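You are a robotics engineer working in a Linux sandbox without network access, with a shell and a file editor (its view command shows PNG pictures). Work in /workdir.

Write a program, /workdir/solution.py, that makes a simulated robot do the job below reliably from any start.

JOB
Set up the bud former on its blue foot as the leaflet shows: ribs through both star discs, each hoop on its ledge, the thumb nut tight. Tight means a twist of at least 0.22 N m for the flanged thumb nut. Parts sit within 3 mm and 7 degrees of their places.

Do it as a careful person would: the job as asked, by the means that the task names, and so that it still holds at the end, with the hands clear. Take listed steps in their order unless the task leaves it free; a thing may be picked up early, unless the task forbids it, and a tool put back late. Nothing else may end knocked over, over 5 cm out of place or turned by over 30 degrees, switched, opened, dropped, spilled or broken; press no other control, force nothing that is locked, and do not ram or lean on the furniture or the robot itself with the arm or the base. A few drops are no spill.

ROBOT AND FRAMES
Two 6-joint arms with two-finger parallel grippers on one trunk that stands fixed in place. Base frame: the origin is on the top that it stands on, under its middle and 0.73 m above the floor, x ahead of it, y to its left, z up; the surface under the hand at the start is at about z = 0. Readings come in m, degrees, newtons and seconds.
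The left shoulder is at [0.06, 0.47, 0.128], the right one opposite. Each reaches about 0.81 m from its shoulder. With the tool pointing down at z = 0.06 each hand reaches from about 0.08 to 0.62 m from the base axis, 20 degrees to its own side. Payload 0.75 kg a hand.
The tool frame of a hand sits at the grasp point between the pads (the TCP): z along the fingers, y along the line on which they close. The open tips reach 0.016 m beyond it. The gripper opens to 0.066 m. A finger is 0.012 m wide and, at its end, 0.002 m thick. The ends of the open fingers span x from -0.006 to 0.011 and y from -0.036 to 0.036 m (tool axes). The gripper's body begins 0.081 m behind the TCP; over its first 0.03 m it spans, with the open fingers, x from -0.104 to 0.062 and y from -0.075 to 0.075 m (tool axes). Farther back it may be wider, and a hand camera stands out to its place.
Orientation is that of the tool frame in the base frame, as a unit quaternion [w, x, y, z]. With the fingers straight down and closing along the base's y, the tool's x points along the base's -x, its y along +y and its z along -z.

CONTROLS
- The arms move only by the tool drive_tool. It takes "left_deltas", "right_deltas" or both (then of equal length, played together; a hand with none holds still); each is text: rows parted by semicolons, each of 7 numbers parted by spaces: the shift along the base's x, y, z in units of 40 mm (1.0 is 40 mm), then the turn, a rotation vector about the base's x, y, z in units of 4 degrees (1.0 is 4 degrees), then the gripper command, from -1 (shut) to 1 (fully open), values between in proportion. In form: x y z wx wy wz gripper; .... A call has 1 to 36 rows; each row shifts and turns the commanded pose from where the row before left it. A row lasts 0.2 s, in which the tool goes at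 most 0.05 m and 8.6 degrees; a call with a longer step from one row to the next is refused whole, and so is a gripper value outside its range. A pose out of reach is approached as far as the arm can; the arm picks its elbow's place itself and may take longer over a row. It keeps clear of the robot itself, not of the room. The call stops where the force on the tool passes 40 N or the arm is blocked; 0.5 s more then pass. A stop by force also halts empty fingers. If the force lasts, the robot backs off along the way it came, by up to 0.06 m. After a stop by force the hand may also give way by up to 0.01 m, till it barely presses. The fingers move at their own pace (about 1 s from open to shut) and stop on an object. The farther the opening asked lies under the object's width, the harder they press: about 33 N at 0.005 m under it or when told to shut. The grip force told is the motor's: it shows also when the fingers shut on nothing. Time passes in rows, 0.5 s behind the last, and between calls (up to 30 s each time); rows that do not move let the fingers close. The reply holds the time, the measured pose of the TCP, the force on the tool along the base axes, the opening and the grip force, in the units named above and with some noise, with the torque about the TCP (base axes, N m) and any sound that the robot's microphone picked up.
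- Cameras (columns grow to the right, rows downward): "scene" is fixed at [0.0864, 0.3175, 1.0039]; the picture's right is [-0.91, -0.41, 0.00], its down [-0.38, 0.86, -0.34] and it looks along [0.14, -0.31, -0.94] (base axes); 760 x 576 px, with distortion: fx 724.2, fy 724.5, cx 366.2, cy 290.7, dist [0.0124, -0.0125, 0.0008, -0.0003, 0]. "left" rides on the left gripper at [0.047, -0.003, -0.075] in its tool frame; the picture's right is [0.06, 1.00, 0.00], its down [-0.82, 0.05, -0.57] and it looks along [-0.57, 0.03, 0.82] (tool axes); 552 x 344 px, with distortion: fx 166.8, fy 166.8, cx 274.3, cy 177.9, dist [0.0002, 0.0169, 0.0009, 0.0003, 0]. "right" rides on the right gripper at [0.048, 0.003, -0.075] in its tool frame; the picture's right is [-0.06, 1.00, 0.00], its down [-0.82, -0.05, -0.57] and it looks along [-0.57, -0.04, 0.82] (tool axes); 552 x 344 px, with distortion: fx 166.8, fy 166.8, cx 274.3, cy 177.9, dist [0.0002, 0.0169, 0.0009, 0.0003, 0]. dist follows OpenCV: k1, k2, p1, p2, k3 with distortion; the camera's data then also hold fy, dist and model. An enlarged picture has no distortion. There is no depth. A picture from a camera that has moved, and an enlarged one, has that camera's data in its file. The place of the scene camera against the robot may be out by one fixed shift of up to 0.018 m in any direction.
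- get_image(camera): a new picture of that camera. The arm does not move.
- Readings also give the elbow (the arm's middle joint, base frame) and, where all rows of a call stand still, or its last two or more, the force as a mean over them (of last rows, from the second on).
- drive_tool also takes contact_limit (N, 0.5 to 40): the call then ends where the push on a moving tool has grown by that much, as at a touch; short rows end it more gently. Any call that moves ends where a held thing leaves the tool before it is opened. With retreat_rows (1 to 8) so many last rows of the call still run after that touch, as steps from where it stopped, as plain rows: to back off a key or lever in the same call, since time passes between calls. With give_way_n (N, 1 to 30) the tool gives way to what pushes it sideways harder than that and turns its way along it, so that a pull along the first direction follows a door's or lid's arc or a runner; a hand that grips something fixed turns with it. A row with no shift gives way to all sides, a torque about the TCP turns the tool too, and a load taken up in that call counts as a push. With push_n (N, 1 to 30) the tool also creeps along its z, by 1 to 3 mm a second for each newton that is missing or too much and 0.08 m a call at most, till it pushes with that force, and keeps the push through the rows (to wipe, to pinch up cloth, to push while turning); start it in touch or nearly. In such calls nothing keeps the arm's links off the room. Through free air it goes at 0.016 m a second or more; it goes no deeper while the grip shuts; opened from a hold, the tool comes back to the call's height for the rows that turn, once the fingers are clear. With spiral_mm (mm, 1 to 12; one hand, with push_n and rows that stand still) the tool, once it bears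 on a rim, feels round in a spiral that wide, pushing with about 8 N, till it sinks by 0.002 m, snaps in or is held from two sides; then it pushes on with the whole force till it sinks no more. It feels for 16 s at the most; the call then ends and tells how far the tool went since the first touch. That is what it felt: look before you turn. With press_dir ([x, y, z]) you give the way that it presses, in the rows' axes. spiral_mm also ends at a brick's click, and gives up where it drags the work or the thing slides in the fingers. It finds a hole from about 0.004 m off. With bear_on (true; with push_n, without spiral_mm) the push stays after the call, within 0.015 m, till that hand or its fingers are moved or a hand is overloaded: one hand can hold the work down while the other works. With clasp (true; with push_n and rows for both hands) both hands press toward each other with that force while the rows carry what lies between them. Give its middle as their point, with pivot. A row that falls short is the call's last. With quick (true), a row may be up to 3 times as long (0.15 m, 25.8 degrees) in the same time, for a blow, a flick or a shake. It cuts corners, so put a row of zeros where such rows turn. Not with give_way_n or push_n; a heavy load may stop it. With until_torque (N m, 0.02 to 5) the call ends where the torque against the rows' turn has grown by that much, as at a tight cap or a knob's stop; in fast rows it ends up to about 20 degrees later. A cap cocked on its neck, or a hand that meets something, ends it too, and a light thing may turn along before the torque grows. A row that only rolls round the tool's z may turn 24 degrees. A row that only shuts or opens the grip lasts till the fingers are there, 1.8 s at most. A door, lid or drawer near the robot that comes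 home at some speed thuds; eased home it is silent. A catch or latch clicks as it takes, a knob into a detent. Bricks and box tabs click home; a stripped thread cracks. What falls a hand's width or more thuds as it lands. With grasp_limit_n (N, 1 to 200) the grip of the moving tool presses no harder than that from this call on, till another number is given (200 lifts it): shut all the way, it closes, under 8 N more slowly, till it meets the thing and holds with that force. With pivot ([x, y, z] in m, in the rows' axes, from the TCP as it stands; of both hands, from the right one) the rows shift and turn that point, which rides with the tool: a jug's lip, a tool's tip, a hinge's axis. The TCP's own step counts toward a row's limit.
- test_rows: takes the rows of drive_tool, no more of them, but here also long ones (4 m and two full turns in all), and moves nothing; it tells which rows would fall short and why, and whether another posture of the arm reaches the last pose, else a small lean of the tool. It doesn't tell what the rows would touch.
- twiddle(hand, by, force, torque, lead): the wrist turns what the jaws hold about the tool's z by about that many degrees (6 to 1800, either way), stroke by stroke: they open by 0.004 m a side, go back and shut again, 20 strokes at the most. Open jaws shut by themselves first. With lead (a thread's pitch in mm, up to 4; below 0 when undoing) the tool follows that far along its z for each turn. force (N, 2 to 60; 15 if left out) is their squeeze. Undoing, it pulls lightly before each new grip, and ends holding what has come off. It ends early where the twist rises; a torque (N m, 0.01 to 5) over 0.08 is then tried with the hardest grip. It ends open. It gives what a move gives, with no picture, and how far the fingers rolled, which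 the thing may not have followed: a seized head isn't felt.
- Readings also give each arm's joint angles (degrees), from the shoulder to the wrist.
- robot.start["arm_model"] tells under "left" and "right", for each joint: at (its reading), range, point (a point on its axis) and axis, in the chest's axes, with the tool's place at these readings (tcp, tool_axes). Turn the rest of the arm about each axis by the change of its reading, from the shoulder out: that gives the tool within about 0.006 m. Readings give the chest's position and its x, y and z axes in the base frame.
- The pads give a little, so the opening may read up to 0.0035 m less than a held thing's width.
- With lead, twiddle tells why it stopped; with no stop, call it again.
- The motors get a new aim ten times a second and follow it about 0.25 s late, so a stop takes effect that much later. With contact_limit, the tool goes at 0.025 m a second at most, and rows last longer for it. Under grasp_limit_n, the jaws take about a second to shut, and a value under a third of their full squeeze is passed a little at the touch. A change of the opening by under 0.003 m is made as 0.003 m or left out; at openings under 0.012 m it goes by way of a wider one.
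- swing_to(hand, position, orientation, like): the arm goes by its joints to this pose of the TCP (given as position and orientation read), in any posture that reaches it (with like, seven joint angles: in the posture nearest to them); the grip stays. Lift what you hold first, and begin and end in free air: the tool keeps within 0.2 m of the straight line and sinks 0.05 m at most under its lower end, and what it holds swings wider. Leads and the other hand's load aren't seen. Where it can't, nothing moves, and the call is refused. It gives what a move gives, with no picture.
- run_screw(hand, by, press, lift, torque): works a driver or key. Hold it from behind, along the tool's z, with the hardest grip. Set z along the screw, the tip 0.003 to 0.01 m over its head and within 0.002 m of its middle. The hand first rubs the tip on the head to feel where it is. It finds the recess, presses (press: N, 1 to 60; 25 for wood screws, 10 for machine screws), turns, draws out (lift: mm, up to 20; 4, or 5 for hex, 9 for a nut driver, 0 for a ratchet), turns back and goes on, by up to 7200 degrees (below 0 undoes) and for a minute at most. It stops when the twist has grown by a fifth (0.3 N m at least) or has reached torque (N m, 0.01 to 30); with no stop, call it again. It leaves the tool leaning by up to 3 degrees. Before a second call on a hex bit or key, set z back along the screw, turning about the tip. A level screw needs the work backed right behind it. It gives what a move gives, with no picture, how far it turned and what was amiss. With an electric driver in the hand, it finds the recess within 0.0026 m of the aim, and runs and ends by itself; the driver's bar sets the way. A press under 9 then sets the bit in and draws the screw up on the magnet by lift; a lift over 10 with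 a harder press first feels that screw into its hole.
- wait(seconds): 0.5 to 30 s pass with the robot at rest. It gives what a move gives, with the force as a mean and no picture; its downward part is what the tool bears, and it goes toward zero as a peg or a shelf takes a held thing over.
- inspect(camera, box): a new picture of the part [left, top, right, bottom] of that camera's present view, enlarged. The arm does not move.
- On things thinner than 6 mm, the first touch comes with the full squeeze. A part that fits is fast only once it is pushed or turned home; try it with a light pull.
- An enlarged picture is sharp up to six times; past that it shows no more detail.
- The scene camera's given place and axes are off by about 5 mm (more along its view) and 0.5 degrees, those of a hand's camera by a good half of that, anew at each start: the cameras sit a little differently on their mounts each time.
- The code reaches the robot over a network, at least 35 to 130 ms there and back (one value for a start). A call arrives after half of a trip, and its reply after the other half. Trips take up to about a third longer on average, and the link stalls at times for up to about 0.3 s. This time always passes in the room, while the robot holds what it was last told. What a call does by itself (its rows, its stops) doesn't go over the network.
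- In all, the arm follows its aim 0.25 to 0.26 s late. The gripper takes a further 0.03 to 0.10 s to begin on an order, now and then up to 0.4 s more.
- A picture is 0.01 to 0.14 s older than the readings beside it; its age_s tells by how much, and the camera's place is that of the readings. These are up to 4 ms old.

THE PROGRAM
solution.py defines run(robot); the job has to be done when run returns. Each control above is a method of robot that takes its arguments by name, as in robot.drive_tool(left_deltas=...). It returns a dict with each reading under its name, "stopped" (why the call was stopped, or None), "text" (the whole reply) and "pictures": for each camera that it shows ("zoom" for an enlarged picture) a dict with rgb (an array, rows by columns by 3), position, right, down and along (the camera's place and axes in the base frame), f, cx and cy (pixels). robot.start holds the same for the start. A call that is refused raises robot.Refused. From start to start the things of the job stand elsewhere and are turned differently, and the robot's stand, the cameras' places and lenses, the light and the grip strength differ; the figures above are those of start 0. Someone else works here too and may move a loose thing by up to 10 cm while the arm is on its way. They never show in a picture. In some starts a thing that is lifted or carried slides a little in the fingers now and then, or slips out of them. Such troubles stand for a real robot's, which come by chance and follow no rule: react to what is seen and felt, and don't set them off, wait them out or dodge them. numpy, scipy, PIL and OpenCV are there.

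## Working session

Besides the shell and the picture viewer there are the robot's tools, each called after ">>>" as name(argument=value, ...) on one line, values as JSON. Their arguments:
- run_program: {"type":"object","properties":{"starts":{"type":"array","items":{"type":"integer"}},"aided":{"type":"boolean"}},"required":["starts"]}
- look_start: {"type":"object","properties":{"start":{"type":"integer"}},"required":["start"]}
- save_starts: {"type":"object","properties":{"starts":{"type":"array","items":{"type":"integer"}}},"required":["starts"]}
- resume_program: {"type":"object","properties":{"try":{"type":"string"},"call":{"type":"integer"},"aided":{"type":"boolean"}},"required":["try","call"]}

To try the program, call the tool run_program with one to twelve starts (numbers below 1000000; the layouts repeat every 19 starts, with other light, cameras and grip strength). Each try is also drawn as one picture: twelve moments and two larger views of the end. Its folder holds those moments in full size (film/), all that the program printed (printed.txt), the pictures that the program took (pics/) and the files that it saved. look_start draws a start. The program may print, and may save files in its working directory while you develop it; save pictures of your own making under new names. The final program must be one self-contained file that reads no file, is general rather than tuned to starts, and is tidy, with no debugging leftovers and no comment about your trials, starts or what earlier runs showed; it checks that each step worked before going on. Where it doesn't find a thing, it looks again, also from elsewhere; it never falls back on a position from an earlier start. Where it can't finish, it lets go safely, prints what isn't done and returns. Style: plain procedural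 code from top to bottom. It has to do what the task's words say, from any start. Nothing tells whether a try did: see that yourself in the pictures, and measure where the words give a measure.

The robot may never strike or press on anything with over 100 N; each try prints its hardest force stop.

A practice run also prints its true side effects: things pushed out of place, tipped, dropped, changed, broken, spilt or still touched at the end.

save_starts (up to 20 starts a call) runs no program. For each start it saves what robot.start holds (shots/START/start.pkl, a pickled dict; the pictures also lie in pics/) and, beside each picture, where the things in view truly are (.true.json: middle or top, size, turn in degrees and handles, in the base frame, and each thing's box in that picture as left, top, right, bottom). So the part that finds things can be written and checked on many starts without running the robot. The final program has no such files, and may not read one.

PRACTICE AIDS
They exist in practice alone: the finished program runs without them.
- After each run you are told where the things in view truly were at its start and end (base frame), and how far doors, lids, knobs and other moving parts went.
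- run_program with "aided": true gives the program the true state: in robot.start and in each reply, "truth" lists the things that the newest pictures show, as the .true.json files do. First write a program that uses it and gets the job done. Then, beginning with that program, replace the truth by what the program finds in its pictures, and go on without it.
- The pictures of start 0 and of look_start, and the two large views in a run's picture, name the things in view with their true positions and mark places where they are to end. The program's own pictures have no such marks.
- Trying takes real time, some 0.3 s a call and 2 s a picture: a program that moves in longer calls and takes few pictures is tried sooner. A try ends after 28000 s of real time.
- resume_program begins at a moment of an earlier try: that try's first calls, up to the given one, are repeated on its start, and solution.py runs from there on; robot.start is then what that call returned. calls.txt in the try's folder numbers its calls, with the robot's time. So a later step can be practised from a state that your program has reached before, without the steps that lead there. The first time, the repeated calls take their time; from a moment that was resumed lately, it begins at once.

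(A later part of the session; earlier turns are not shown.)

```bash
cd /workdir && wc -l src/*.py && cat build.sh && cat exp.py && cat src/g_find.py
```

```text
  164 src/a_geo.py
  177 src/b_fit.py
  131 src/c_parts.py
  109 src/d_arm.py
  223 src/e_move.py
  118 src/f_look.py
  241 src/g_find.py
  174 src/h_plan.py
  204 src/i_act.py
  282 src/j_set.py
   88 src/k_run.py
  119 src/z_debug.py
 2030 total
#!/bin/bash
# build.sh [exp.py] [state files...]
cd /workdir; cat src/[a-y]_*.py src/z_debug.py ${1:-exp.py} > solution.py; shift
if [ -n "$1" ]; then echo "RESUME = [" >> solution.py; for f in "$@"; do echo "'$(base64 -w0 $f)'," >> solution.py; done; echo "]" >> solution.py; fi
python3 -m py_compile solution.py


_log, TROUBLES = log, [0]


def log(*a):
    _log(*a)
    if a[0] == "PRINT" and "Mishap" in a[1]:
        TROUBLES[0] += 1
        keep("mishap", picture("scene", [things["foot"]["T"][:3, 3] + 80 * Z], 250))
    if a[0] == "PLACE" and "hoop" in a[1]:
        keep("lifted", picture("scene", [things[a[1]]["T"][:3, 3]], 160))
    if a[0] in ("PLAN", "HANDOVER", "TROUBLE", "refoot") and (TROUBLES[0] > 6 or state["readings"]["clock"] > 2300):
        raise RuntimeError("limit")


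# ---------------------------------------------------------------- finding the parts

MAP_PIXEL = 1.25


def missing(names):
    return [name for name in names if things[name]["T"] is None]


def pending(kind):
    return [name for name, thing in things.items() if thing["kind"] == kind and thing["seat"] is None]


def racked():
    return [name for name in RIBS if not things[name]["touched"]]


def lose(name):
    """The part is not where it was thought to be."""
    things[name].update(last=[things[name]["T"]], T=None, seat=None)


def find_leaflet(view):
    poses = [pose((540, y, 0), (0, 0, a)) for y in (-100, 0, 100) for a in range(-12, 13, 2)]
    T, share, _ = match(view, [(LEAFLET, SAME)], poses, 70, (50, 60, 3, 0.5, 0.5, 6))
    log("leaflet", T[:3, 3], share)
    return pose(-10 * X) @ levelled(T) if share > 0.4 else None


def top_view(views, middle, half, level, dark):
    """The views laid flat on a level with their edges averaged. For a dark part, darkness and its outline count too."""
    size = (2 * half + 1, 2 * half + 1)
    top = dict(T=pose(middle + (level + 5000) * Z, (180, 0, 0)), rgb=np.zeros(size, np.uint8), f=5000 / MAP_PIXEL, centre=half, dist=None)
    total, count = np.zeros((9, *size), np.float32), np.full(size, 0.3, np.float32)
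    for view in views:
        free = np.full(view["rgb"].shape[:2], 255, np.uint8)
        for (body, T), part in product(view["fingers"][:2], (slice(0, 16), slice(16, 32))):
            cv2.fillConvexPoly(free, cv2.convexHull(project(view, apply(T, body["corners"][part])).astype(np.int32)), 0)
        square = prism(circle(100, 4), level, level)[:4] + view["T"][:3, 3] * (1, 1, 0)
        flatten = cv2.getPerspectiveTransform(*[project(v, square).astype(np.float32) for v in (view, top)])
        free = cv2.erode(cv2.warpPerspective(free, flatten, size), np.ones((15, 15), np.uint8))
        x, y, w, h = cv2.boundingRect(free)
        if w and h:
            crop = np.s_[y:y + h, x:x + w]
            flat = cv2.warpPerspective(cv2.GaussianBlur(view["rgb"], (0, 0), 0.8), flatten, size)[crop]
            red, seen = flat[..., 0], free[crop] > 0
            for layer, values in zip(total, [*edge_maps(slopes_of(flat), 1.2), red < 0.8 * np.median(red[seen])]):
                layer[crop] += values * seen
            count[crop] += seen
    total /= count
    for layer, values in zip(total, edge_maps(slopes_of(200 + 52 * total[8] ** 2), 1.2) if dark else ()):
        layer += 2 * values
    return dict(top, maps=total[:8]), cv2.blur(total[8], (11, 11)) if dark else np.ones(size)


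def taken(points):
    """Which of the points lie within something known, behind the robot or behind the leaflet."""
    solid = [(KINDS[t["kind"]]["hull"], t["T"]) for t in things.values() if t["T"] is not None and "hoop" not in t["kind"]]
    out = (points[..., 0] < 0) | (apply(inv(fixtures["leaflet"][1]), points)[..., 0] > 0)
    for body, T in [*solid, *fixtures.values()]:
        near = norm(points - apply(T, body["middle"])) < body["radius"]
        for planes in body["planes"]:
            out[near] |= (apply(inv(T), points[near]) @ planes[:, :3].T + planes[:, 3]).max(1) < 0
    return out


def candidates(kind, views, middle, reach):
    """Free places where the outline of a part at rest suits the views best."""
    body, pixels, found = KINDS[kind]["body"], int(reach / MAP_PIXEL), []
    u, v = np.meshgrid(*2 * [np.linspace(-reach, reach, pixels // 2)])
    for level, rests in KINDS[kind]["rests"].items():
        top, darkness = top_view(views, middle, pixels + 64, level, "sleeve" in kind)
        free = ~taken(middle + np.dstack([u, -v, np.full(u.shape, apply(rests[0], body["middle"])[2])]))
        weight = darkness[64:-64, 64:-64] * cv2.resize(free.astype(np.float32), (2 * pixels + 1, 2 * pixels + 1))
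        best = []
        for T in slide(top, [(body, SAME)], [pose(middle) @ R for R in rests], pixels, keep=60, most=120, weight=weight):
            if all(norm(apply(T, body["middle"]) - apply(B, body["middle"])) > 8 for B in best):
                best.append(T)
        found += best[:4]
    return found


def weigh(views, parts, T, spread):
    """Fit the parts to all views. They differ a little in their errors, so each one judges the result on its own."""
    T = fit(views, parts, T, spread, bodies(), (6, 4, 3, 2))[0]
    counts = [len(seen_edges(v, [(b, T @ P) for b, P in parts], [*bodies(), *v["fingers"]])[0]) for v in views]
    shares = [n * match(v, parts, [T], 9, (2, 2, 1, 0.2, 0.2, 0.2), bodies(), 1)[1] for v, n in zip(views, counts) if n]
    return T, sum(shares) / (sum(counts) + 10)


def identify(names, views, middle, reach):
    """Give each of these parts the free place that the views bear out best, if any does."""
    fits = [(name, *weigh(views, [(body_of(name), SAME)], T, (6, 6, 10, 12, 12, 6) if things[name]["touched"] else (4, 4, 1, 1, 1, 6)))
            for name in names for T in things[name]["last"] + candidates(things[name]["kind"], views, middle, reach)]
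    for name, T, share in sorted(fits, key=lambda f: -f[2]):
        log("cand", name, T[:3, 3], share)
        if things[name]["T"] is None and share > 0.62 and taken(apply(T, body_of(name)["skin"]) + 3 * Z).mean() < 0.15:
            things[name]["T"] = squared(views, things[name]["kind"], T)


def identify_rack(views, middle, reach):
    """The rack looks much the same turned round or a place farther on; the ribs in it tell."""
    rib, slots = body_of(RIBS[0]), np.array([RIBS.index(name) for name in racked()])
    parts = [(body_of("rack"), SAME)] + [(rib, pose((0, k * RACK_PITCH, 0))) for k in slots]
    poses = [T @ inv(RACK_MIDDLE) @ spin(a) @ RACK_MIDDLE for T in candidates("rack", views, middle, reach) for a in (0, 180)]
    fits = [fit(views, parts, T, (4, 4, 1, 0.3, 0.3, 2), bodies(), (6, 4, 3, 2)) for T in poses]
    T = max(fits, key=lambda f: f[1], default=[SAME])[0]
    shares = [weigh(views, [(rib, SAME)], T @ pose((0, k * RACK_PITCH, 0)), (1, 1, 1, 0.3, 0.3, 0.3))[1] for k in range(-2, 10)]
    first = max(range(5), key=lambda k: np.take(shares, slots + k).sum())
    log("rack", np.array(shares))
    if np.take(shares, slots + first).max() > 0.6:
        things["rack"]["T"] = T = T @ pose((0, (first - 2) * RACK_PITCH, 0))
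        for k in slots:
            things[RIBS[k]]["T"] = T @ pose((0, k * RACK_PITCH, 0))


def refine_leaflet(views):
    parts, rough = [(LEAFLET, SAME)], fixtures["leaflet"][1]
    fits = [fit(views, parts, rough @ pose((x, y, 0)), (5, 10, 1, 0.5, 0.5, 2)) for x in range(-18, 37, 6) for y in (-12, 0, 12)]
    T, share = weigh(views, parts, max(fits, key=lambda f: f[1])[0], (5, 10, 1, 0.5, 0.5, 2))
    log("leaflet", rough[:3, 3], T[:3, 3], share)
    if share > 0.6:
        fixtures["leaflet"] = LEAFLET, T


def add_stand(name, first, second, pieces):
    """A stand that reaches from under one part to under another."""
    if name not in fixtures and not missing([first, second]):
        a, b = things[first]["T"][:3, 3], things[second]["T"][:3, 3]
        fixtures[name] = shape(pieces(norm(b - a)), 1), pose(a * (1, 1, 0), (0, 0, azimuth(b - a)))


def peg_board(length):
    return [block(-42, length + 42, -32, 32, 0, 12)] + [rod(5, 12, 32, 12) + k * length / 3 * X for k in (1, 2)]


def hoop_rails(length):
    return [block(-78, length + 68, y0, y1, 0, top) for y0, y1, top in ((-30, 30, 12), (-26, -17, 27.5), (17, 26, 27.5))]


def identify_all(views):
    middle, reach = np.array([290.0, 100.0, 0.0]), 420
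    if missing(racked()):
        for name in ["rack", *racked()]:
            things[name]["T"] = None
        identify_rack(views, middle, reach)
    for group in (("wide disc", "narrow disc", *HOOPS), ("short sleeve", "long sleeve", "nut", *missing(RIBS)[:1])):
        identify(missing(group), views, middle, reach)
        add_stand("board", "wide disc", "narrow disc", peg_board)
        add_stand("rails", "large hoop", "middle hoop", hoop_rails)


def survey_views(hand, places):
    views = []
    for place in places:
        try:
            travel(hand, vantage(hand, place, 380, 0, 10))
        except Trouble:
            continue
        views.append(picture(hand, [place], 150))
        keep("survey", views[-1])
    return views


def survey_places(hand, shift=0):
    """A round over the hand's half of the table."""
    rows = (-20, -200) if hand == "right" else (150, 350)
    return [np.array([x + shift, y + shift, 0.0]) for y, order in zip(rows, (1, -1)) for x in (130, 300, 450)[::order]]


def survey(mishaps):
    """Calibrate both hands on the foot, and find all the parts."""
    things["foot"]["T"], state["sightings"], views = pose((320, 0, 0) + 50 * bool(mishaps) * heading(120 * mishaps)), [], []
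    fixtures["unseen"] = shape([block(40, 540, -330, 440, 0, 165)], 8), SAME
    for hand in arms:
        park(hand)
    for hand in ("right", "left"):
        sightings = calibrate_hand(hand)
        views += [(hand, view) for view in survey_views(hand, survey_places(hand))]
        park(hand)
    for hand, view in views:
        view["T"] = eye_pose(arms[hand], view["q"], arms[hand]["cal"])
    views = [view for _, view in views]
    things["foot"]["T"] = squared(sightings, "foot", things["foot"]["T"])
    del fixtures["unseen"]
    refine_leaflet(views)
    identify_all(views)
    find_again([name for name in things if name != "rack"])


def nearest_hand(place):
    return min(arms, key=lambda hand: norm(place - arms[hand]["shoulder"]))


def find_again(names):
    """Look for those of the parts that are missing: round the place where each was last, then all over the table."""
    for name in missing(names):
        for T in things[name]["last"]:
            place = apply(T, body_of(name)["middle"]) * (1, 1, 0)
            hand = nearest_hand(place)
            park(other(hand))
            identify([name], survey_views(hand, [place + 70 * heading(a) for a in (0, 120, 240)]), place, 160)
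    for shift in (50, -50):
        if missing(names):
            views = []
            for hand in arms:
                park(other(hand))
                views += survey_views(hand, survey_places(hand, shift))
            identify_all(views)


def find_foot(hand):
    """The foot stands loose, so it may have been moved."""
    F = levelled(things["foot"]["T"])
    travel(hand, vantage(hand, F[:3, 3] + 50 * Z, 350, 0, 25))
    view = picture(hand, [F[:3, 3] + 10 * Z, F[:3, 3] + 110 * Z], 170)
    poses = [pose((x, y, 0)) @ F @ spin(a) for x, y, a in product((-80, 0, 80), (-80, 0, 80), range(-20, 21, 5))]
    T, share, _ = match(view, assembly(), poses, 50 * view["f"][0] / 350, (40, 40, 2, 0.4, 0.4, 5), keep=6)
    log("refoot", share, gap(F, T))
    if share > 0.5:
        things["foot"]["T"] = T


def start_up(robot):
    start = robot.start
    state.update(robot=robot, readings=dict(start), observer=None,
                 lenses={c: make_view(p) for c, p in start["pictures"].items()})
    for hand in ("left", "right"):
        arm = arms[hand] = make_arm(start["arm_model"][hand], start["chest position"])
        arm.update(aim=read_pose(hand), mount=inv(read_pose(hand)) @ state["lenses"][hand]["T"])
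        fixtures[hand + " base"] = shape([rod(110, 0, 25), rod(70, 25, 170)], 6), pose(arm["shoulder"] * (1, 1, 0))
    for name in [*KINDS, *RIBS]:
        if name != "rib":
            things[name] = dict(kind="rib" if name.startswith("rib") else name, T=None, seat=None, last=[], touched=False)
    fixtures["mast"] = shape([rod(50, 0, 55), rod(40, 55, 110), apply(pose((0, 0, 90), (0, -19, 0)), rod(24, 0, 600))], 4), SAME
    fixtures["other work"] = shape([block(170, 700, -800, -330, 0, 110)], 8), SAME
    fixtures["other leaflet"] = LEAFLET, pose((470, -560, 0))
    leaflet = find_leaflet(state["lenses"]["scene"])
    fixtures["leaflet"] = LEAFLET, pose((470, 0, 0)) if leaflet is None else leaflet
```

```bash
cd /workdir && cat src/a_geo.py src/b_fit.py
```

```text
from itertools import product

import cv2
import numpy as np
from scipy.optimize import least_squares
from scipy.spatial import ConvexHull
from scipy.spatial.transform import Rotation

# Lengths are in millimetres and angles in degrees. A pose is a 4 x 4 matrix.

X, Y, Z = np.eye(3)
SAME = np.eye(4)


# ---------------------------------------------------------------- poses

def pose(shift=(0, 0, 0), turn=(0, 0, 0)):
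    T = np.eye(4)
    T[:3, :3] = cv2.Rodrigues(np.radians(np.array(turn, float)))[0]
    T[:3, 3] = shift
    return T


def spin(angle):
    return pose(turn=(0, 0, angle))


def inv(T):
    return np.linalg.inv(T)


def apply(T, points):
    return np.asarray(points, float) @ T[:3, :3].T + T[:3, 3]


def turn_of(T):
    axis = np.array([T[2, 1] - T[1, 2], T[0, 2] - T[2, 0], T[1, 0] - T[0, 1]]) / 2
    return np.degrees(axis if norm(axis) < 1e-3 and np.trace(T) > 3 else cv2.Rodrigues(T[:3, :3].copy())[0][:, 0])


def dot(a, b):
    return np.einsum("...i,...i->...", a, b)


def norm(v):
    return np.sqrt(dot(v, v))


def unit(v):
    return v / np.maximum(norm(v), 1e-9)[..., None]


def azimuth(v):
    return np.degrees(np.arctan2(v[1], v[0]))


def heading(angle):
    return np.array([np.cos(np.radians(angle)), np.sin(np.radians(angle)), 0.0])


def wrap(angle, period=360):
    return (angle + period / 2) % period - period / 2


def cheapness(option):
    return option[0]


def tilt_of(T):
    return np.degrees(np.arccos(np.clip(T[2, 2], -1, 1)))


def levelled(T):
    return pose((T[0, 3], T[1, 3], 0), (0, 0, azimuth(T[:3, 0])))


def nudged(T, step):
    """T shifted by step[:3] and turned about its own origin by step[3:], in the outer frame's axes."""
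    N = pose(turn=step[3:]) @ T
    N[:3, 3] = T[:3, 3] + step[:3]
    return N


def gap(A, B):
    """The step that nudges pose A onto pose B."""
    return np.r_[B[:3, 3] - A[:3, 3], turn_of(B @ inv(A))]


# ---------------------------------------------------------------- shapes

def prism(outline, z0, z1):
    return np.array([[x, y, z] for z in (z0, z1) for x, y in outline], float)


def block(x0, x1, y0, y1, z0, z1):
    return prism([(x0, y0), (x1, y0), (x1, y1), (x0, y1)], z0, z1)


def circle(radius, sides=48, start=0):
    return [radius * heading(start + 360 * k / sides)[:2] for k in range(sides)]


def rod(radius, z0, z1, sides=32):
    return prism(circle(radius, sides), z0, z1)


def around(pieces, count):
    return [apply(spin(360 * k / count), p) for k in range(count) for p in pieces]


def shape(pieces, spacing=1.5):
    """A rigid body made of convex pieces: their bounding planes, and points on its edges and on its skin."""
    planes, rows, skin = [], [], []
    for index, corners in enumerate(pieces):
        hull = ConvexHull(corners)
        planes.append(hull.equations[np.unique(hull.equations.round(4) + 0.0, axis=0, return_index=True)[1]])
        for face, neighbours in enumerate(hull.neighbors):
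            triangle = corners[hull.simplices[face]]
            count = int(norm(triangle - np.roll(triangle, 1, 0)).max() / (2.5 * spacing)) + 1
            i, j = np.triu_indices(count + 1)
            skin.append(np.stack([i, j - i, count - j], 1) @ triangle / count)
            for k, other in enumerate(neighbours):
                n1, n2 = hull.equations[face, :3], hull.equations[other, :3]
                if other > face and n1 @ n2 < 0.9995:
                    a, b = np.delete(triangle, k, 0)
                    count = max(1, round(norm(b - a) / spacing))
                    rows += [[index, *a + (b - a) * (m + 0.5) / count, *unit(b - a), *n1, *n2] for m in range(count)]
    rows, corners = np.array(rows), np.vstack(pieces)
    for index, p in enumerate(planes):
        rows = rows[((rows[:, 1:4] @ p[:, :3].T + p[:, 3]).max(1) > 0.02) | (rows[:, 0] == index)]
    skin = np.vstack([corners, *skin])
    skin = skin[np.unique((skin // (2.5 * spacing)).astype(int), axis=0, return_index=True)[1]]
    middle = (corners.min(0) + corners.max(0)) / 2
    return dict(planes=planes, points=rows[:, 1:4], along=rows[:, 4:7], n1=rows[:, 7:10], n2=rows[:, 10:],
                corners=corners, skin=skin, middle=middle, radius=norm(corners - middle).max())


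def hidden(points, eye, bodies):
    """Which points one of the (shape, pose) bodies hides from the eye."""
    out, rays, far = np.zeros(len(points), bool), unit(points - eye), norm(points - eye)
    for body, T in bodies:
        middle = apply(T, body["middle"]) - eye
        near = np.flatnonzero(~out & (norm(rays * np.clip(rays @ middle, 0, far)[:, None] - middle) < body["radius"]))
        ends = apply(inv(T), np.vstack([eye, points[near]])).T if len(near) else None
        for planes in body["planes"] if len(near) else ():
            heights = planes[:, :3] @ ends + planes[:, 3:] + 0.1
            start, facing = np.abs(heights[:, :1]), heights[:, 0] > 0
            cross = start / (start + np.maximum(np.sign(heights[:, :1]) * -heights[:, 1:], 1e-9))
            out[near] |= cross[facing].max(0, initial=0) + 1e-6 < cross[~facing].min(0, initial=1)
    return out


def clearance(bodies, cloud):
    """How near the (shape, pose) bodies come to the table or to a point of the cloud, 40 at the most."""
    least = 40
    for body, T in bodies:
        offset = cloud - apply(T, body["middle"])
        near = apply(inv(T), cloud[dot(offset, offset) < (body["radius"] + least) ** 2])
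        least = min(least, apply(T, body["corners"])[:, 2].min())
        for planes in body["planes"] if len(near) else ():
            least = min(least, (planes[:, :3] @ near.T + planes[:, 3:]).max(0).min())
        if least < -2:
            break
    return least


# ---------------------------------------------------------------- fitting shapes to pictures

def slopes_of(image):
    soft = cv2.GaussianBlur(np.sqrt(image.astype(np.float32) + 8) * 16, (0, 0), 0.9)
    return [np.atleast_3d(cv2.Sobel(soft, -1, *order, scale=0.125)) for order in ((1, 0), (0, 1))]


def make_view(picture):
    """A picture with its camera's pose and its colour gradients."""
    T = np.eye(4)
    axes = np.stack([picture["right"], picture["down"], picture["along"]], 1)
    T[:3, :3] = Rotation.from_matrix(axes).as_matrix()
    T[:3, 3] = np.array(picture["position"]) * 1000
    rgb = np.ascontiguousarray(picture["rgb"])
    return dict(T=T, rgb=rgb, slopes=slopes_of(rgb), f=np.array([picture["f"], picture.get("fy", picture["f"])]),
                centre=np.array([picture["cx"], picture["cy"]]), dist=picture.get("dist"))


def project(view, points):
    p = apply(inv(view["T"]), points)
    xy = p[..., :2] / np.maximum(p[..., 2:], 1e-3)
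    if view["dist"] is not None:
        k1, k2, p1, p2, _ = view["dist"]
        xy = np.clip(xy, -3, 3)
        x, y, r2 = xy[..., 0], xy[..., 1], (xy ** 2).sum(-1)
        s = 1 + k1 * r2 + k2 * r2 ** 2
        xy = np.stack([x * s + 2 * p1 * x * y + p2 * (r2 + 2 * x * x), y * s + p1 * (r2 + 2 * y * y) + 2 * p2 * x * y], -1)
    return xy * view["f"] + view["centre"]


def in_frame(view, uv, margin=3):
    size = np.array(view["rgb"].shape[1::-1])
    return ((uv >= margin) & (uv < size - margin)).all(-1)


def sample(image, uv):
    uv = uv.astype(np.float32)
    return cv2.remap(image, uv[..., 0], uv[..., 1], cv2.INTER_LINEAR, borderMode=cv2.BORDER_CONSTANT)


def moments(gx, gy):
    return dot(gx, gx), dot(gx, gy), dot(gy, gy)


def edge_strength(xx, xy, yy, nx, ny, share):
    """How sharply the colour changes along the normal, less a share of its change across it."""
    along = xx * (nx * nx) + xy * (2 * nx * ny) + yy * (ny * ny)
    return np.maximum(np.sqrt(np.abs(along)) - share * np.sqrt(np.abs(xx + yy - along)), 0)


def seen_edges(view, bodies, others=(), most=900):
    """Points and directions along those edges of the (shape, pose) bodies that the view should show."""
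    eye, points, along = view["T"][:3, 3], [], []
    for body, T in bodies:
        ray = unit(apply(inv(T), eye) - body["points"])
        f1, f2 = (ray * body["n1"]).sum(1) > 0, (ray * body["n2"]).sum(1) > 0
        sharp = (body["n1"] * body["n2"]).sum(1) < 0.7
        keep = ((f1 != f2) | (sharp & f1)) & (np.abs((ray * body["along"]).sum(1)) < 0.97)
        points.append(apply(T, body["points"][keep]))
        along.append(body["along"][keep] @ T[:3, :3].T)
    points, along = np.vstack(points), np.vstack(along)
    keep = np.flatnonzero(in_frame(view, project(view, points)))
    keep = np.random.default_rng(0).permutation(keep)[:2 * most]
    keep = keep[~hidden(points[keep], eye, [*bodies, *others])][:most]
    return points[keep], along[keep]


def edge_normals(view, points, along):
    uv = project(view, points)
    d = unit(project(view, points + 0.2 * along) - uv)
    return uv, np.stack([-d[..., 1], d[..., 0]], -1)


def edge_offsets(view, uv, normal, reach):
    """For each point, how many pixels along its normal the likeliest edge lies, and how plain it is."""
    steps = np.arange(-np.ceil(reach) - 1, np.ceil(reach) + 1.1, 0.5)
    probes = uv[:, None] + normal[:, None] * steps[:, None]
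    s = edge_strength(*moments(*[sample(g, probes) for g in view["slopes"]]), normal[:, :1], normal[:, 1:], 0.7)
    left, mid, right = s[:, :-2], s[:, 1:-1], s[:, 2:]
    plain = mid / (mid + 3.0) * ((mid >= left) & (mid > right) & (mid > 0.8))
    best = (plain * np.exp(-0.5 * (steps[1:-1] / (0.7 * reach)) ** 2)).argmax(1)
    k = np.arange(len(uv)), best
    fine = 0.25 * (right[k] - left[k]) / np.maximum(2 * mid[k] - left[k] - right[k], 1e-6)
    return steps[1:-1][best] + np.clip(fine, -0.25, 0.25), plain[k]


def fit(views, parts, T, spread, others=(), reaches=(8, 5, 3, 2), prior=None):
    """Refine the pose T of a group of (shape, pose within the group) parts on the edges in the views.

    spread is the doubt about the prior pose, as six numbers or as a covariance. Returns the pose, the share of
    the expected edges that the pictures bear out, and the covariance that is left.
    """
    prior = T if prior is None else prior
    spread = np.array(spread, float)
    trust = np.diag(spread ** -2.0) if spread.ndim == 1 else np.linalg.inv(spread)
    info, share = trust, 0.0
    for stage, reach in enumerate(reaches):
        if stage in (0, 2):
            edges = [seen_edges(v, [(b, T @ P) for b, P in parts], [*others, *v.get("fingers", ())]) for v in views]
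            edges = [(v, apply(inv(T), p), a @ T[:3, :3]) for v, (p, a) in zip(views, edges) if len(p) >= 8]
        if not edges:
            break
        for _ in range(3):
            rows, offsets, plains = [], [], []
            for view, local, along in edges:
                points = apply(T, local)
                uv, normal = edge_normals(view, points, along @ T[:3, :3].T)
                offset, plain = edge_offsets(view, uv, normal, reach)
                slope = np.stack([((project(view, points + 0.05 * e) - uv) * normal).sum(1) * 20 for e in (X, Y, Z)], 1)
                rows.append(np.hstack([slope, np.radians(np.cross(points - T[:3, 3], slope))]))
                offsets.append(offset)
                plains.append(plain)
            J, offset, plain = np.vstack(rows), np.concatenate(offsets), np.concatenate(plains)
            step = np.zeros(6)
            for _ in range(4):
                miss = offset - J @ step
                weight = plain / (1 + (miss / (0.35 * reach)) ** 2) ** 2 * min(1, 150 / len(plain))
                info = trust + J.T @ (J * weight[:, None])
                step = np.linalg.solve(info, J.T @ (weight * offset) + trust @ gap(T, prior))
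            T = nudged(T, step)
            share = np.mean((plain > 0.25) & (np.abs(miss) < 1.2))
    return T, share, np.linalg.inv(info)


def edge_maps(slopes, blur):
    """Edge strength for each of eight directions in turn, spread over a few pixels."""
    sums = moments(*slopes)
    for k in range(8):
        s = edge_strength(*sums, *heading(22.5 * k)[:2].astype(np.float32), 1.5)
        s = cv2.GaussianBlur(s / (s + 5), (0, 0), blur)
        yield s - cv2.GaussianBlur(s, (0, 0), 4 * blur)


def slide(view, parts, poses, reach, others=(), keep=3, most=300, weight=1):
    """Slide the parts' outline over the picture by up to reach pixels, for each pose; the best few results."""
    if "maps" not in view:
        view["maps"] = [np.int8(125 * m) for m in edge_maps(view["slopes"], 1.5)]
    reach, found = int(reach), []
    for T in poses:
        points, along = seen_edges(view, [(b, T @ P) for b, P in parts], [*others, *view.get("fingers", ())], most)
        if len(points) < 8:
            continue
        uv, normal = edge_normals(view, points, along)
        kinds = np.round(np.degrees(np.arctan2(normal[:, 1], normal[:, 0])) / 22.5).astype(int) % 8
        score = np.zeros((2 * reach + 1, 2 * reach + 1), np.float32)
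        for k, (u, v) in zip(kinds, uv.round().astype(int) - reach):
            patch = view["maps"][k][max(v, 0):v + 2 * reach + 1, max(u, 0):u + 2 * reach + 1]
            score[max(-v, 0):, max(-u, 0):][:len(patch), :patch.shape[1]] += patch
        score = score * np.float32(weight) / len(points)
        depth = np.median(apply(inv(view["T"]), points)[:, 2])
        peaks = np.argwhere((score > 0) & (score == cv2.dilate(score, np.ones((7, 7), np.uint8))))
        for v, u in peaks[np.argsort(-score[tuple(peaks.T)])[:keep]]:
            shift = view["T"][:3, :2] @ ((np.array([u, v]) - reach) / view["f"] * depth)
            found.append((score[v, u], pose(shift) @ T))
    return [T for _, T in sorted(found, key=lambda f: -f[0])[:keep]]


def match(view, parts, poses, reach, spread, others=(), keep=3):
    """Search round the poses and refine the best few; the one that the picture bears out best."""
    fits = [fit([view], parts, T, spread, others, (6, 4, 3, 2), min(poses, key=lambda P: norm(gap(P, T))))
            for T in slide(view, parts, poses, reach, others, keep=keep)]
    return max(fits, key=lambda f: f[1], default=(poses[0], 0.0, np.diag(np.full(6, 1e4))))


def squared(views, kind, T):
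    """A disc or the foot looks the same an eighth of a turn on, but for its square. The one of the two that shows."""
    if "square" not in KINDS[kind]:
        return T
    plain = np.zeros(2)
    for view, k in product(views, (0, 1)):
        points, along = seen_edges(view, [(KINDS[kind]["square"], T @ spin(45 * k))], view["fingers"])
        if len(points) >= 8:
            plain[k] += edge_offsets(view, *edge_normals(view, points, along), 1.5)[1].mean()
    log("square", kind, plain)
    return T @ spin(45 * plain.argmax())
```

```bash
cd /workdir && cat src/c_parts.py src/d_arm.py
```

```text
# ---------------------------------------------------------------- the parts of the kit

PLATE_TOP, SOCKET_TOP, SQUARE_TOP, ROD_TOP, RIB_TOP = 16.0, 27.9, 153.7, 172.0, 156.0
RACK_TOP, RACK_PITCH = 12.0, 36.0
RACK_MIDDLE = pose((-33, -3.5 * RACK_PITCH, RACK_TOP))


def foot_pieces():
    walls = [block(16.8, 49.5, 3.43, 6.3, PLATE_TOP, SOCKET_TOP), block(16.8, 49.5, -6.3, -3.43, PLATE_TOP, SOCKET_TOP),
             block(16.8, 19.68, -3.43, 3.43, PLATE_TOP, SOCKET_TOP), block(46.65, 49.5, -3.43, 3.43, PLATE_TOP, SOCKET_TOP)]
    tip = np.vstack([rod(3.94, SQUARE_TOP, ROD_TOP - 0.9, 24), rod(3.04, SQUARE_TOP, ROD_TOP, 24)])
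    return [block(-4.82, 4.82, -4.82, 4.82, PLATE_TOP, SQUARE_TOP), tip, rod(75, 0, PLATE_TOP - 1.5, 72)] + around(walls, 8)


def disc_pieces(radius):
    """Eight teeth round a core with a square hole. The slots lie at whole multiples of 45 degrees."""
    mouth = np.degrees(np.arcsin(3.4 / radius))
    a, b = (19.3, 3.4), apply(spin(45), (19.3, -3.4, 0))[:2]
    tooth = prism([a, *[radius * heading(t)[:2] for t in np.linspace(mouth, 45 - mouth, 6)], b], 0, 8)
    half = np.array([(5.3, 5.3), a, b, 19.3 * heading(45)[:2]])
    return around([prism([*half, *half * (1, -1)], 0, 8)], 4) + around([tooth], 8)


def rib_pieces():
    """x runs outward from the former's axis and z upward from the end of the tab."""
    outlines = [[(46, 0), (46, 14.85)], [(46, 14.85), (62.2, 26.8), (70.85, 42.2), (72, 55.2)],
                [(66.1, 55.2), (66.1, 62.5), (63.55, 76.3), (59, 89.3)],
                [(53.1, 89.3), (53.1, 95.6), (49.1, 108.6), (43.1, 119.75)], [(37.1, 119.75), (37.1, 125.6), (27.9, 140)]]
    return [np.array([(r, y, z) for r, z in [(20, o[0][1]), *o, (20, o[-1][1])] for y in (-3, 3)], float) for o in outlines]


def rack_pieces():
    """The board and sockets that the ribs come in, with the first rib's frame at the origin."""
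    sockets = [block(16.5, 49.4, k * RACK_PITCH - 5.3, k * RACK_PITCH + 5.3, 0, 13.1) for k in range(8)]
    return [block(-2.8, 69, -20, 7 * RACK_PITCH + 20, -RACK_TOP, 0)] + sockets


def hoop_pieces(radius):
    wire = [(radius + r, 0, z) for r, z in circle(1.6, 8)]
    return around([np.vstack([wire, apply(spin(10), wire)])], 36)


def grasp(point, lean, depth, flip=0, side=0):
    """The tool's pose on a part: it closes along the part's y on the point, which lies depth beyond the TCP."""
    return pose(point, (side, 0, 0)) @ pose(turn=(0, 180 - lean, 0)) @ spin(flip) @ pose((-2.5, 0, -depth))


def rests(pieces, tip, angles):
    """Poses of a part that lies on the table, tipped over by a turn and with its middle above the origin."""
    corners = apply(pose(turn=tip), np.vstack(pieces))
    low, high = corners.min(0), corners.max(0)
    return [spin(a) @ pose(-np.r_[(low + high)[:2] / 2, low[2]], tip) for a in angles]


def sleeve_kind(height):
    ends = [SAME, pose((0, 0, height), (0, 180, 0))]
    pieces = [rod(12, 0, height), rod(7.45, -0.1, height + 0.1)]
    return dict(pieces=pieces, turns=[end @ spin(a) for end in ends for a in range(0, 360, 15)],
                rests={height: [SAME], 12: rests(pieces, (0, 90, 0), range(0, 180, 12))},
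                grasps=[(0.0, 24, grasp((0, 0, height - 11), lean, 8)) for lean in range(-100, 101, 10)])


def disc_kind(radius):
    """A disc is wider than the jaws, so they pinch two or three of its teeth by the outer corners."""
    grasps = []
    for teeth in (2, 3):
        x, y, _ = radius * heading(22.5 * teeth - np.degrees(np.arcsin(3.4 / radius)))
        for lean, flip, low, turn in product(range(-10, 51, 10), (0, 180), (-2, 1.5), (0, 45)) if y < 30 else ():
            G = grasp((0, 0, 0), lean, 16, flip)
            pad = apply(G, np.vstack([np.linspace((a, 0, 16), (b, 0, -29.4), 90) for a, b in ((-2.6, -19.5), (7.6, 16.4))]))
            lift = low - pad[:, 2].min()
            front = pad[np.abs(pad[:, 2] + lift - 4) < 4, 0].max()
            cost = abs(lean - 25) / 15 + (low > 0) + 1.5 * (teeth == 3)
            grasps.append((cost, 2 * y, spin(turn + 22.5 * teeth) @ pose((3.2 - x - front, 0, lift)) @ G))
    return dict(pieces=disc_pieces(radius), turns=[spin(a) for a in range(0, 360, 90)], grasps=grasps,
                square=shape([block(-5.3, 5.3, -5.3, 5.3, 7.8, 8)], 0.5),
                rests={z + 8: [pose((0, 0, z), (0, 0, a)) for a in range(0, 45, 5)] for z in (24, 0)})


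def rib_kind():
    """A rib is held by its faces, or by its edges where it lies flat."""
    points = (28, 126), (33, 113), (41, 100), (49, 84), (55, 68), (57, 44)
    grasps = [(abs(lean + 15) / 40 + abs(z - 70) / 80, 6, grasp((r, 0, z), lean, 8, flip))
              for (r, z), lean, flip in product(points, range(-80, 51, 10), (0, 180))]
    grasps += [(5 + abs(lean) / 20, 51.5, pose((45.75, 0, 49), (side, 0, 0)) @ spin(90) @ grasp((0, 0, 0), lean, 14.7, flip))
               for side, lean, flip in product((90, -90), (-15, 0, 15), (0, 180))]
    return dict(pieces=rib_pieces(), turns=[SAME], grasps=grasps,
                rests={6: [T for side in (90, -90) for T in rests(rib_pieces(), (side, 0, 0), range(0, 360, 5))]})


def hoop_kind(radius):
    """A hoop is held by its wire, about which its weight may turn it."""
    grasps = [(abs(lean) / 30 + abs(side) / 20 + (depth > 12) * 3, 4, grasp((0, radius, 0), lean, depth, flip, side))
              for lean, flip, side, depth in product(range(-30, 31, 15), (0, 180), (0, -15, -24, -33), (11.5, 15.5))]
    drooped = [apply(pose(radius * Y, a * X) @ pose(-radius * Y), rod(radius + 1.6, -1.6, 1.6)) for a in (0, 25, 50)]
    return dict(pieces=hoop_pieces(radius), turns=[spin(a) for a in range(0, 360, 10)], radius=radius,
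                grasps=grasps, rests={z: [pose((0, 0, z))] for z in (30, 2)}, carried=shape([np.vstack(drooped)], 10))


def nut_kind():
    """The nut is held by its knob, or by its flange where it has tipped over."""
    pieces = [rod(27, 0, 3.8), rod(15, 3.8, 20, 12), rod(4.5, -0.1, 20.1)]
    grasps = [(abs(lean) / 8, 29, spin(15) @ grasp((0, 0, 13), lean, 10)) for lean in range(-30, 31, 10)]
    grasps += [(5, 54, grasp((0, 0, 2), lean, 9)) for lean in range(105, 256, 15)]
    return dict(pieces=pieces, turns=[spin(a) for a in range(0, 360, 30)], grasps=grasps,
                rests={4: [spin(a) for a in (0, 10, 20)], 20: rests(pieces, (0, 180, 0), [0]),
                       22: rests(pieces, (0, 126.5, 0), range(0, 360, 15))})


def make_kinds():
    """For each kind of part: its shape, the turns that map it onto itself, its ways to rest and to be held."""
    kinds = {"short sleeve": sleeve_kind(36), "long sleeve": sleeve_kind(52),
             "wide disc": disc_kind(42), "narrow disc": disc_kind(33), "rib": rib_kind(),
             "large hoop": hoop_kind(69.5), "middle hoop": hoop_kind(56.5), "small hoop": hoop_kind(40.5),
             "nut": nut_kind(), "foot": dict(pieces=foot_pieces(), square=shape(foot_pieces()[:1])),
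             "rack": dict(pieces=rack_pieces(), rests={18: [spin(a) @ RACK_MIDDLE for a in range(0, 180, 2)]})}
    for kind in kinds.values():
        kind["body"] = shape(kind["pieces"])
        kind["hull"] = shape([np.vstack(kind["pieces"])], 10)
        kind.setdefault("carried", kind["hull"])
    return kinds


KINDS = make_kinds()
RIBS = [f"rib {k + 1}" for k in range(8)]
HOOPS = ["large hoop", "middle hoop", "small hoop"]
SEAT_HEIGHTS = {"short sleeve": PLATE_TOP, "wide disc": 52, "long sleeve": 60, "narrow disc": 112, "rib": PLATE_TOP,
                "large hoop": 73, "middle hoop": 107, "small hoop": 137.5, "nut": 163.5}
LEAFLET = shape([apply(pose(turn=(0, 30.5, 0)), block(0, 1, -212, 212, 0, 300))], 5)


# ---------------------------------------------------------------- the arms' geometry

# Joints: the waist's azimuth, the upper arm's lean, the elbow's bend, and the wrist's roll, pitch and twist.
LOWEST = np.array([-125, -40, 8, -150, 16, -163])
HIGHEST = np.array([125, 78, 152, 150, 122, 163])
FRICTION = np.array([0.19, 0.67, 0.3, 0.2, 0.27, 0.25])
SAG = np.array([0, -0.95, -0.45, -0.4, -0.15, 0])
AIM_DOUBT = np.diag(np.square([8, 8, 10, 1.5, 1.5, 1.5]))
ROW_GRAIN = np.array([0.1, 0.1, 0.1, 0.01, 0.01, 0.01])
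FULL_OPENING = 66.0
FINGERTIPS = np.array([2.5, 0, 16])


def finger_shape(side):
    cuts = [prism(np.array([(x0, y0), (x1, y0), (x1, y1), (x0, y1)]) * (1, side), z, z)
            for x0, x1, y0, y1, z in ((-2.6, 7.6, 0, 1.7, 16), (-19.5, 16.4, 4.8, 21.8, -29.4), (-31, 31, 7, 30, -48), (-31, 31, 9, 31, -81))]
    return shape([np.vstack(cuts[:2]), np.vstack(cuts[1:])], 3)


FINGERS = {side: finger_shape(side) for side in (1, -1)}
GRIPPER = shape([block(-36, 36, -79, 79, -138, -77), block(-112, 66, -31, 31, -145, -72), block(-48, 48, -48, 48, -235, -135)], 4)
FOREARM = shape([block(-50, 50, -50, 50, -330, 30)], 8)

state = {}
arms = {}
things = {}
fixtures = {}
chance = np.random.default_rng(0)


def make_arm(model, chest):
    """An arm's size, and its calibration: joint offsets, the camera's offset on its mount, and the joints' sag."""
    point, tcp = np.array(model["point"]) * 1000, np.array(model["tcp"]) * 1000
    return dict(shoulder=point[1] + np.array(chest) * 1000, upper=norm(point[3] - point[1]), fore=norm(point[5] - point[3]),
                hand=norm(tcp - point[5]), cal=np.zeros(16), tips=[], doubt=AIM_DOUBT,
                grip=1.0, load=None, hold=SAME, width=FULL_OPENING)


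def links(arm, q):
    """Poses of the forearm at the wrist and of the tool."""
    elbow = pose(arm["shoulder"], (0, 0, q[0])) @ pose(turn=(0, q[1], 0)) @ pose((0, 0, arm["upper"]), (0, q[2], 0))
    wrist = elbow @ pose((0, 0, arm["fore"]), (0, 0, q[3]))
    return wrist, wrist @ pose(turn=(0, q[4], 0)) @ pose((0, 0, arm["hand"]), (0, 0, q[5]))


def joints_for(arm, T):
    """Elbow-up joint angles that put the tool at T; the arm is stretched where T is out of reach."""
    d = T[:3, 3] - arm["hand"] * T[:3, 2] - arm["shoulder"]
    a, b = arm["upper"], arm["fore"]
    c = min(max(norm(d), 50), a + b - 1e-3)
    bend = np.degrees(np.arccos((c * c - a * a - b * b) / (2 * a * b)))
    lean = np.degrees(np.arccos(unit(d)[2]) - np.arccos((a * a + c * c - b * b) / (2 * a * c)))
    W = (spin(azimuth(d)) @ pose(turn=(0, lean + bend, 0)))[:3, :3].T @ T[:3, :3]
    return np.array([azimuth(d), lean, bend, azimuth(W[:, 2]), tilt_of(W), azimuth(W[2] * (-1, 1, 0))])


def leverage(q):
    """How hard the arm's weight pulls on each joint, as a share of the most that it can."""
    lean, fore, roll, pitch = np.radians([q[1], q[1] + q[2], q[3], q[4]])
    return np.array([0, np.sin(lean), np.sin(fore), -np.sin(fore) * np.sin(roll) * np.sin(pitch),
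                     np.sin(fore) * np.cos(roll) * np.cos(pitch) + np.cos(fore) * np.sin(pitch), 0])


def joint_errors(cal, q):
    """How far the joints truly are from what their motors read: a fixed offset and a sag under weight."""
    return cal[:6] + np.r_[0, cal[12:], 0] * leverage(q)


def tool_at(arm, q):
    """Where the tool truly is when the motors read q."""
    return links(arm, q + joint_errors(arm["cal"], q))[1]


def joints_to(arm, T):
    """What the motors must read for the tool to be truly at T."""
    q = joints_for(arm, T)
    return q - joint_errors(arm["cal"], q - arm["cal"][:6])


def eased(arm, T, slack):
    """The pose T; where the arm would be near full stretch, tipped toward the shoulder by up to the slack."""
    reach = T[:3, 3] - arm["hand"] * T[:3, 2] - arm["shoulder"]
    axis, excess = np.cross(T[:3, 2], unit(reach)), norm(reach) + 3 * (1 + slack) - arm["upper"] - arm["fore"]
    return nudged(T, np.r_[0, 0, 0, unit(axis) * min(slack, np.degrees(excess / arm["hand"] / norm(axis)))]) if excess > 0 else T


def backed(arm, T, far):
    """The tool drawn back from the pose T."""
    return eased(arm, T @ pose(-far * Z), far / 10)


def strain(arm, q):
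    """How awkward a posture is; endless beyond the joints' ranges or with the elbow out to the side of the table."""
    spare = np.minimum(q - LOWEST, HIGHEST - q)
    sideways = arm["upper"] * np.sin(np.radians(q[1] - 11)) * np.sin(np.radians(q[0])) * np.sign(arm["shoulder"][1])
    if spare.min() < -2.5 * bool(arm["load"]) or sideways > 60 + 10 * bool(arm["load"]):
        return np.inf
    return np.exp(-spare / 12).sum() + 32 * np.exp(-spare[2] / 6) + (q[3] / 120) ** 2


def hand_solids(tool, opening):
    return [(body, tool @ pose((0, side * opening / 2, 0))) for side, body in FINGERS.items()] + [(GRIPPER, tool)]


def solids(arm, q, opening):
    wrist, tool = links(arm, q + joint_errors(arm["cal"], q))
    return hand_solids(tool, opening) + [(FOREARM, wrist)]
```

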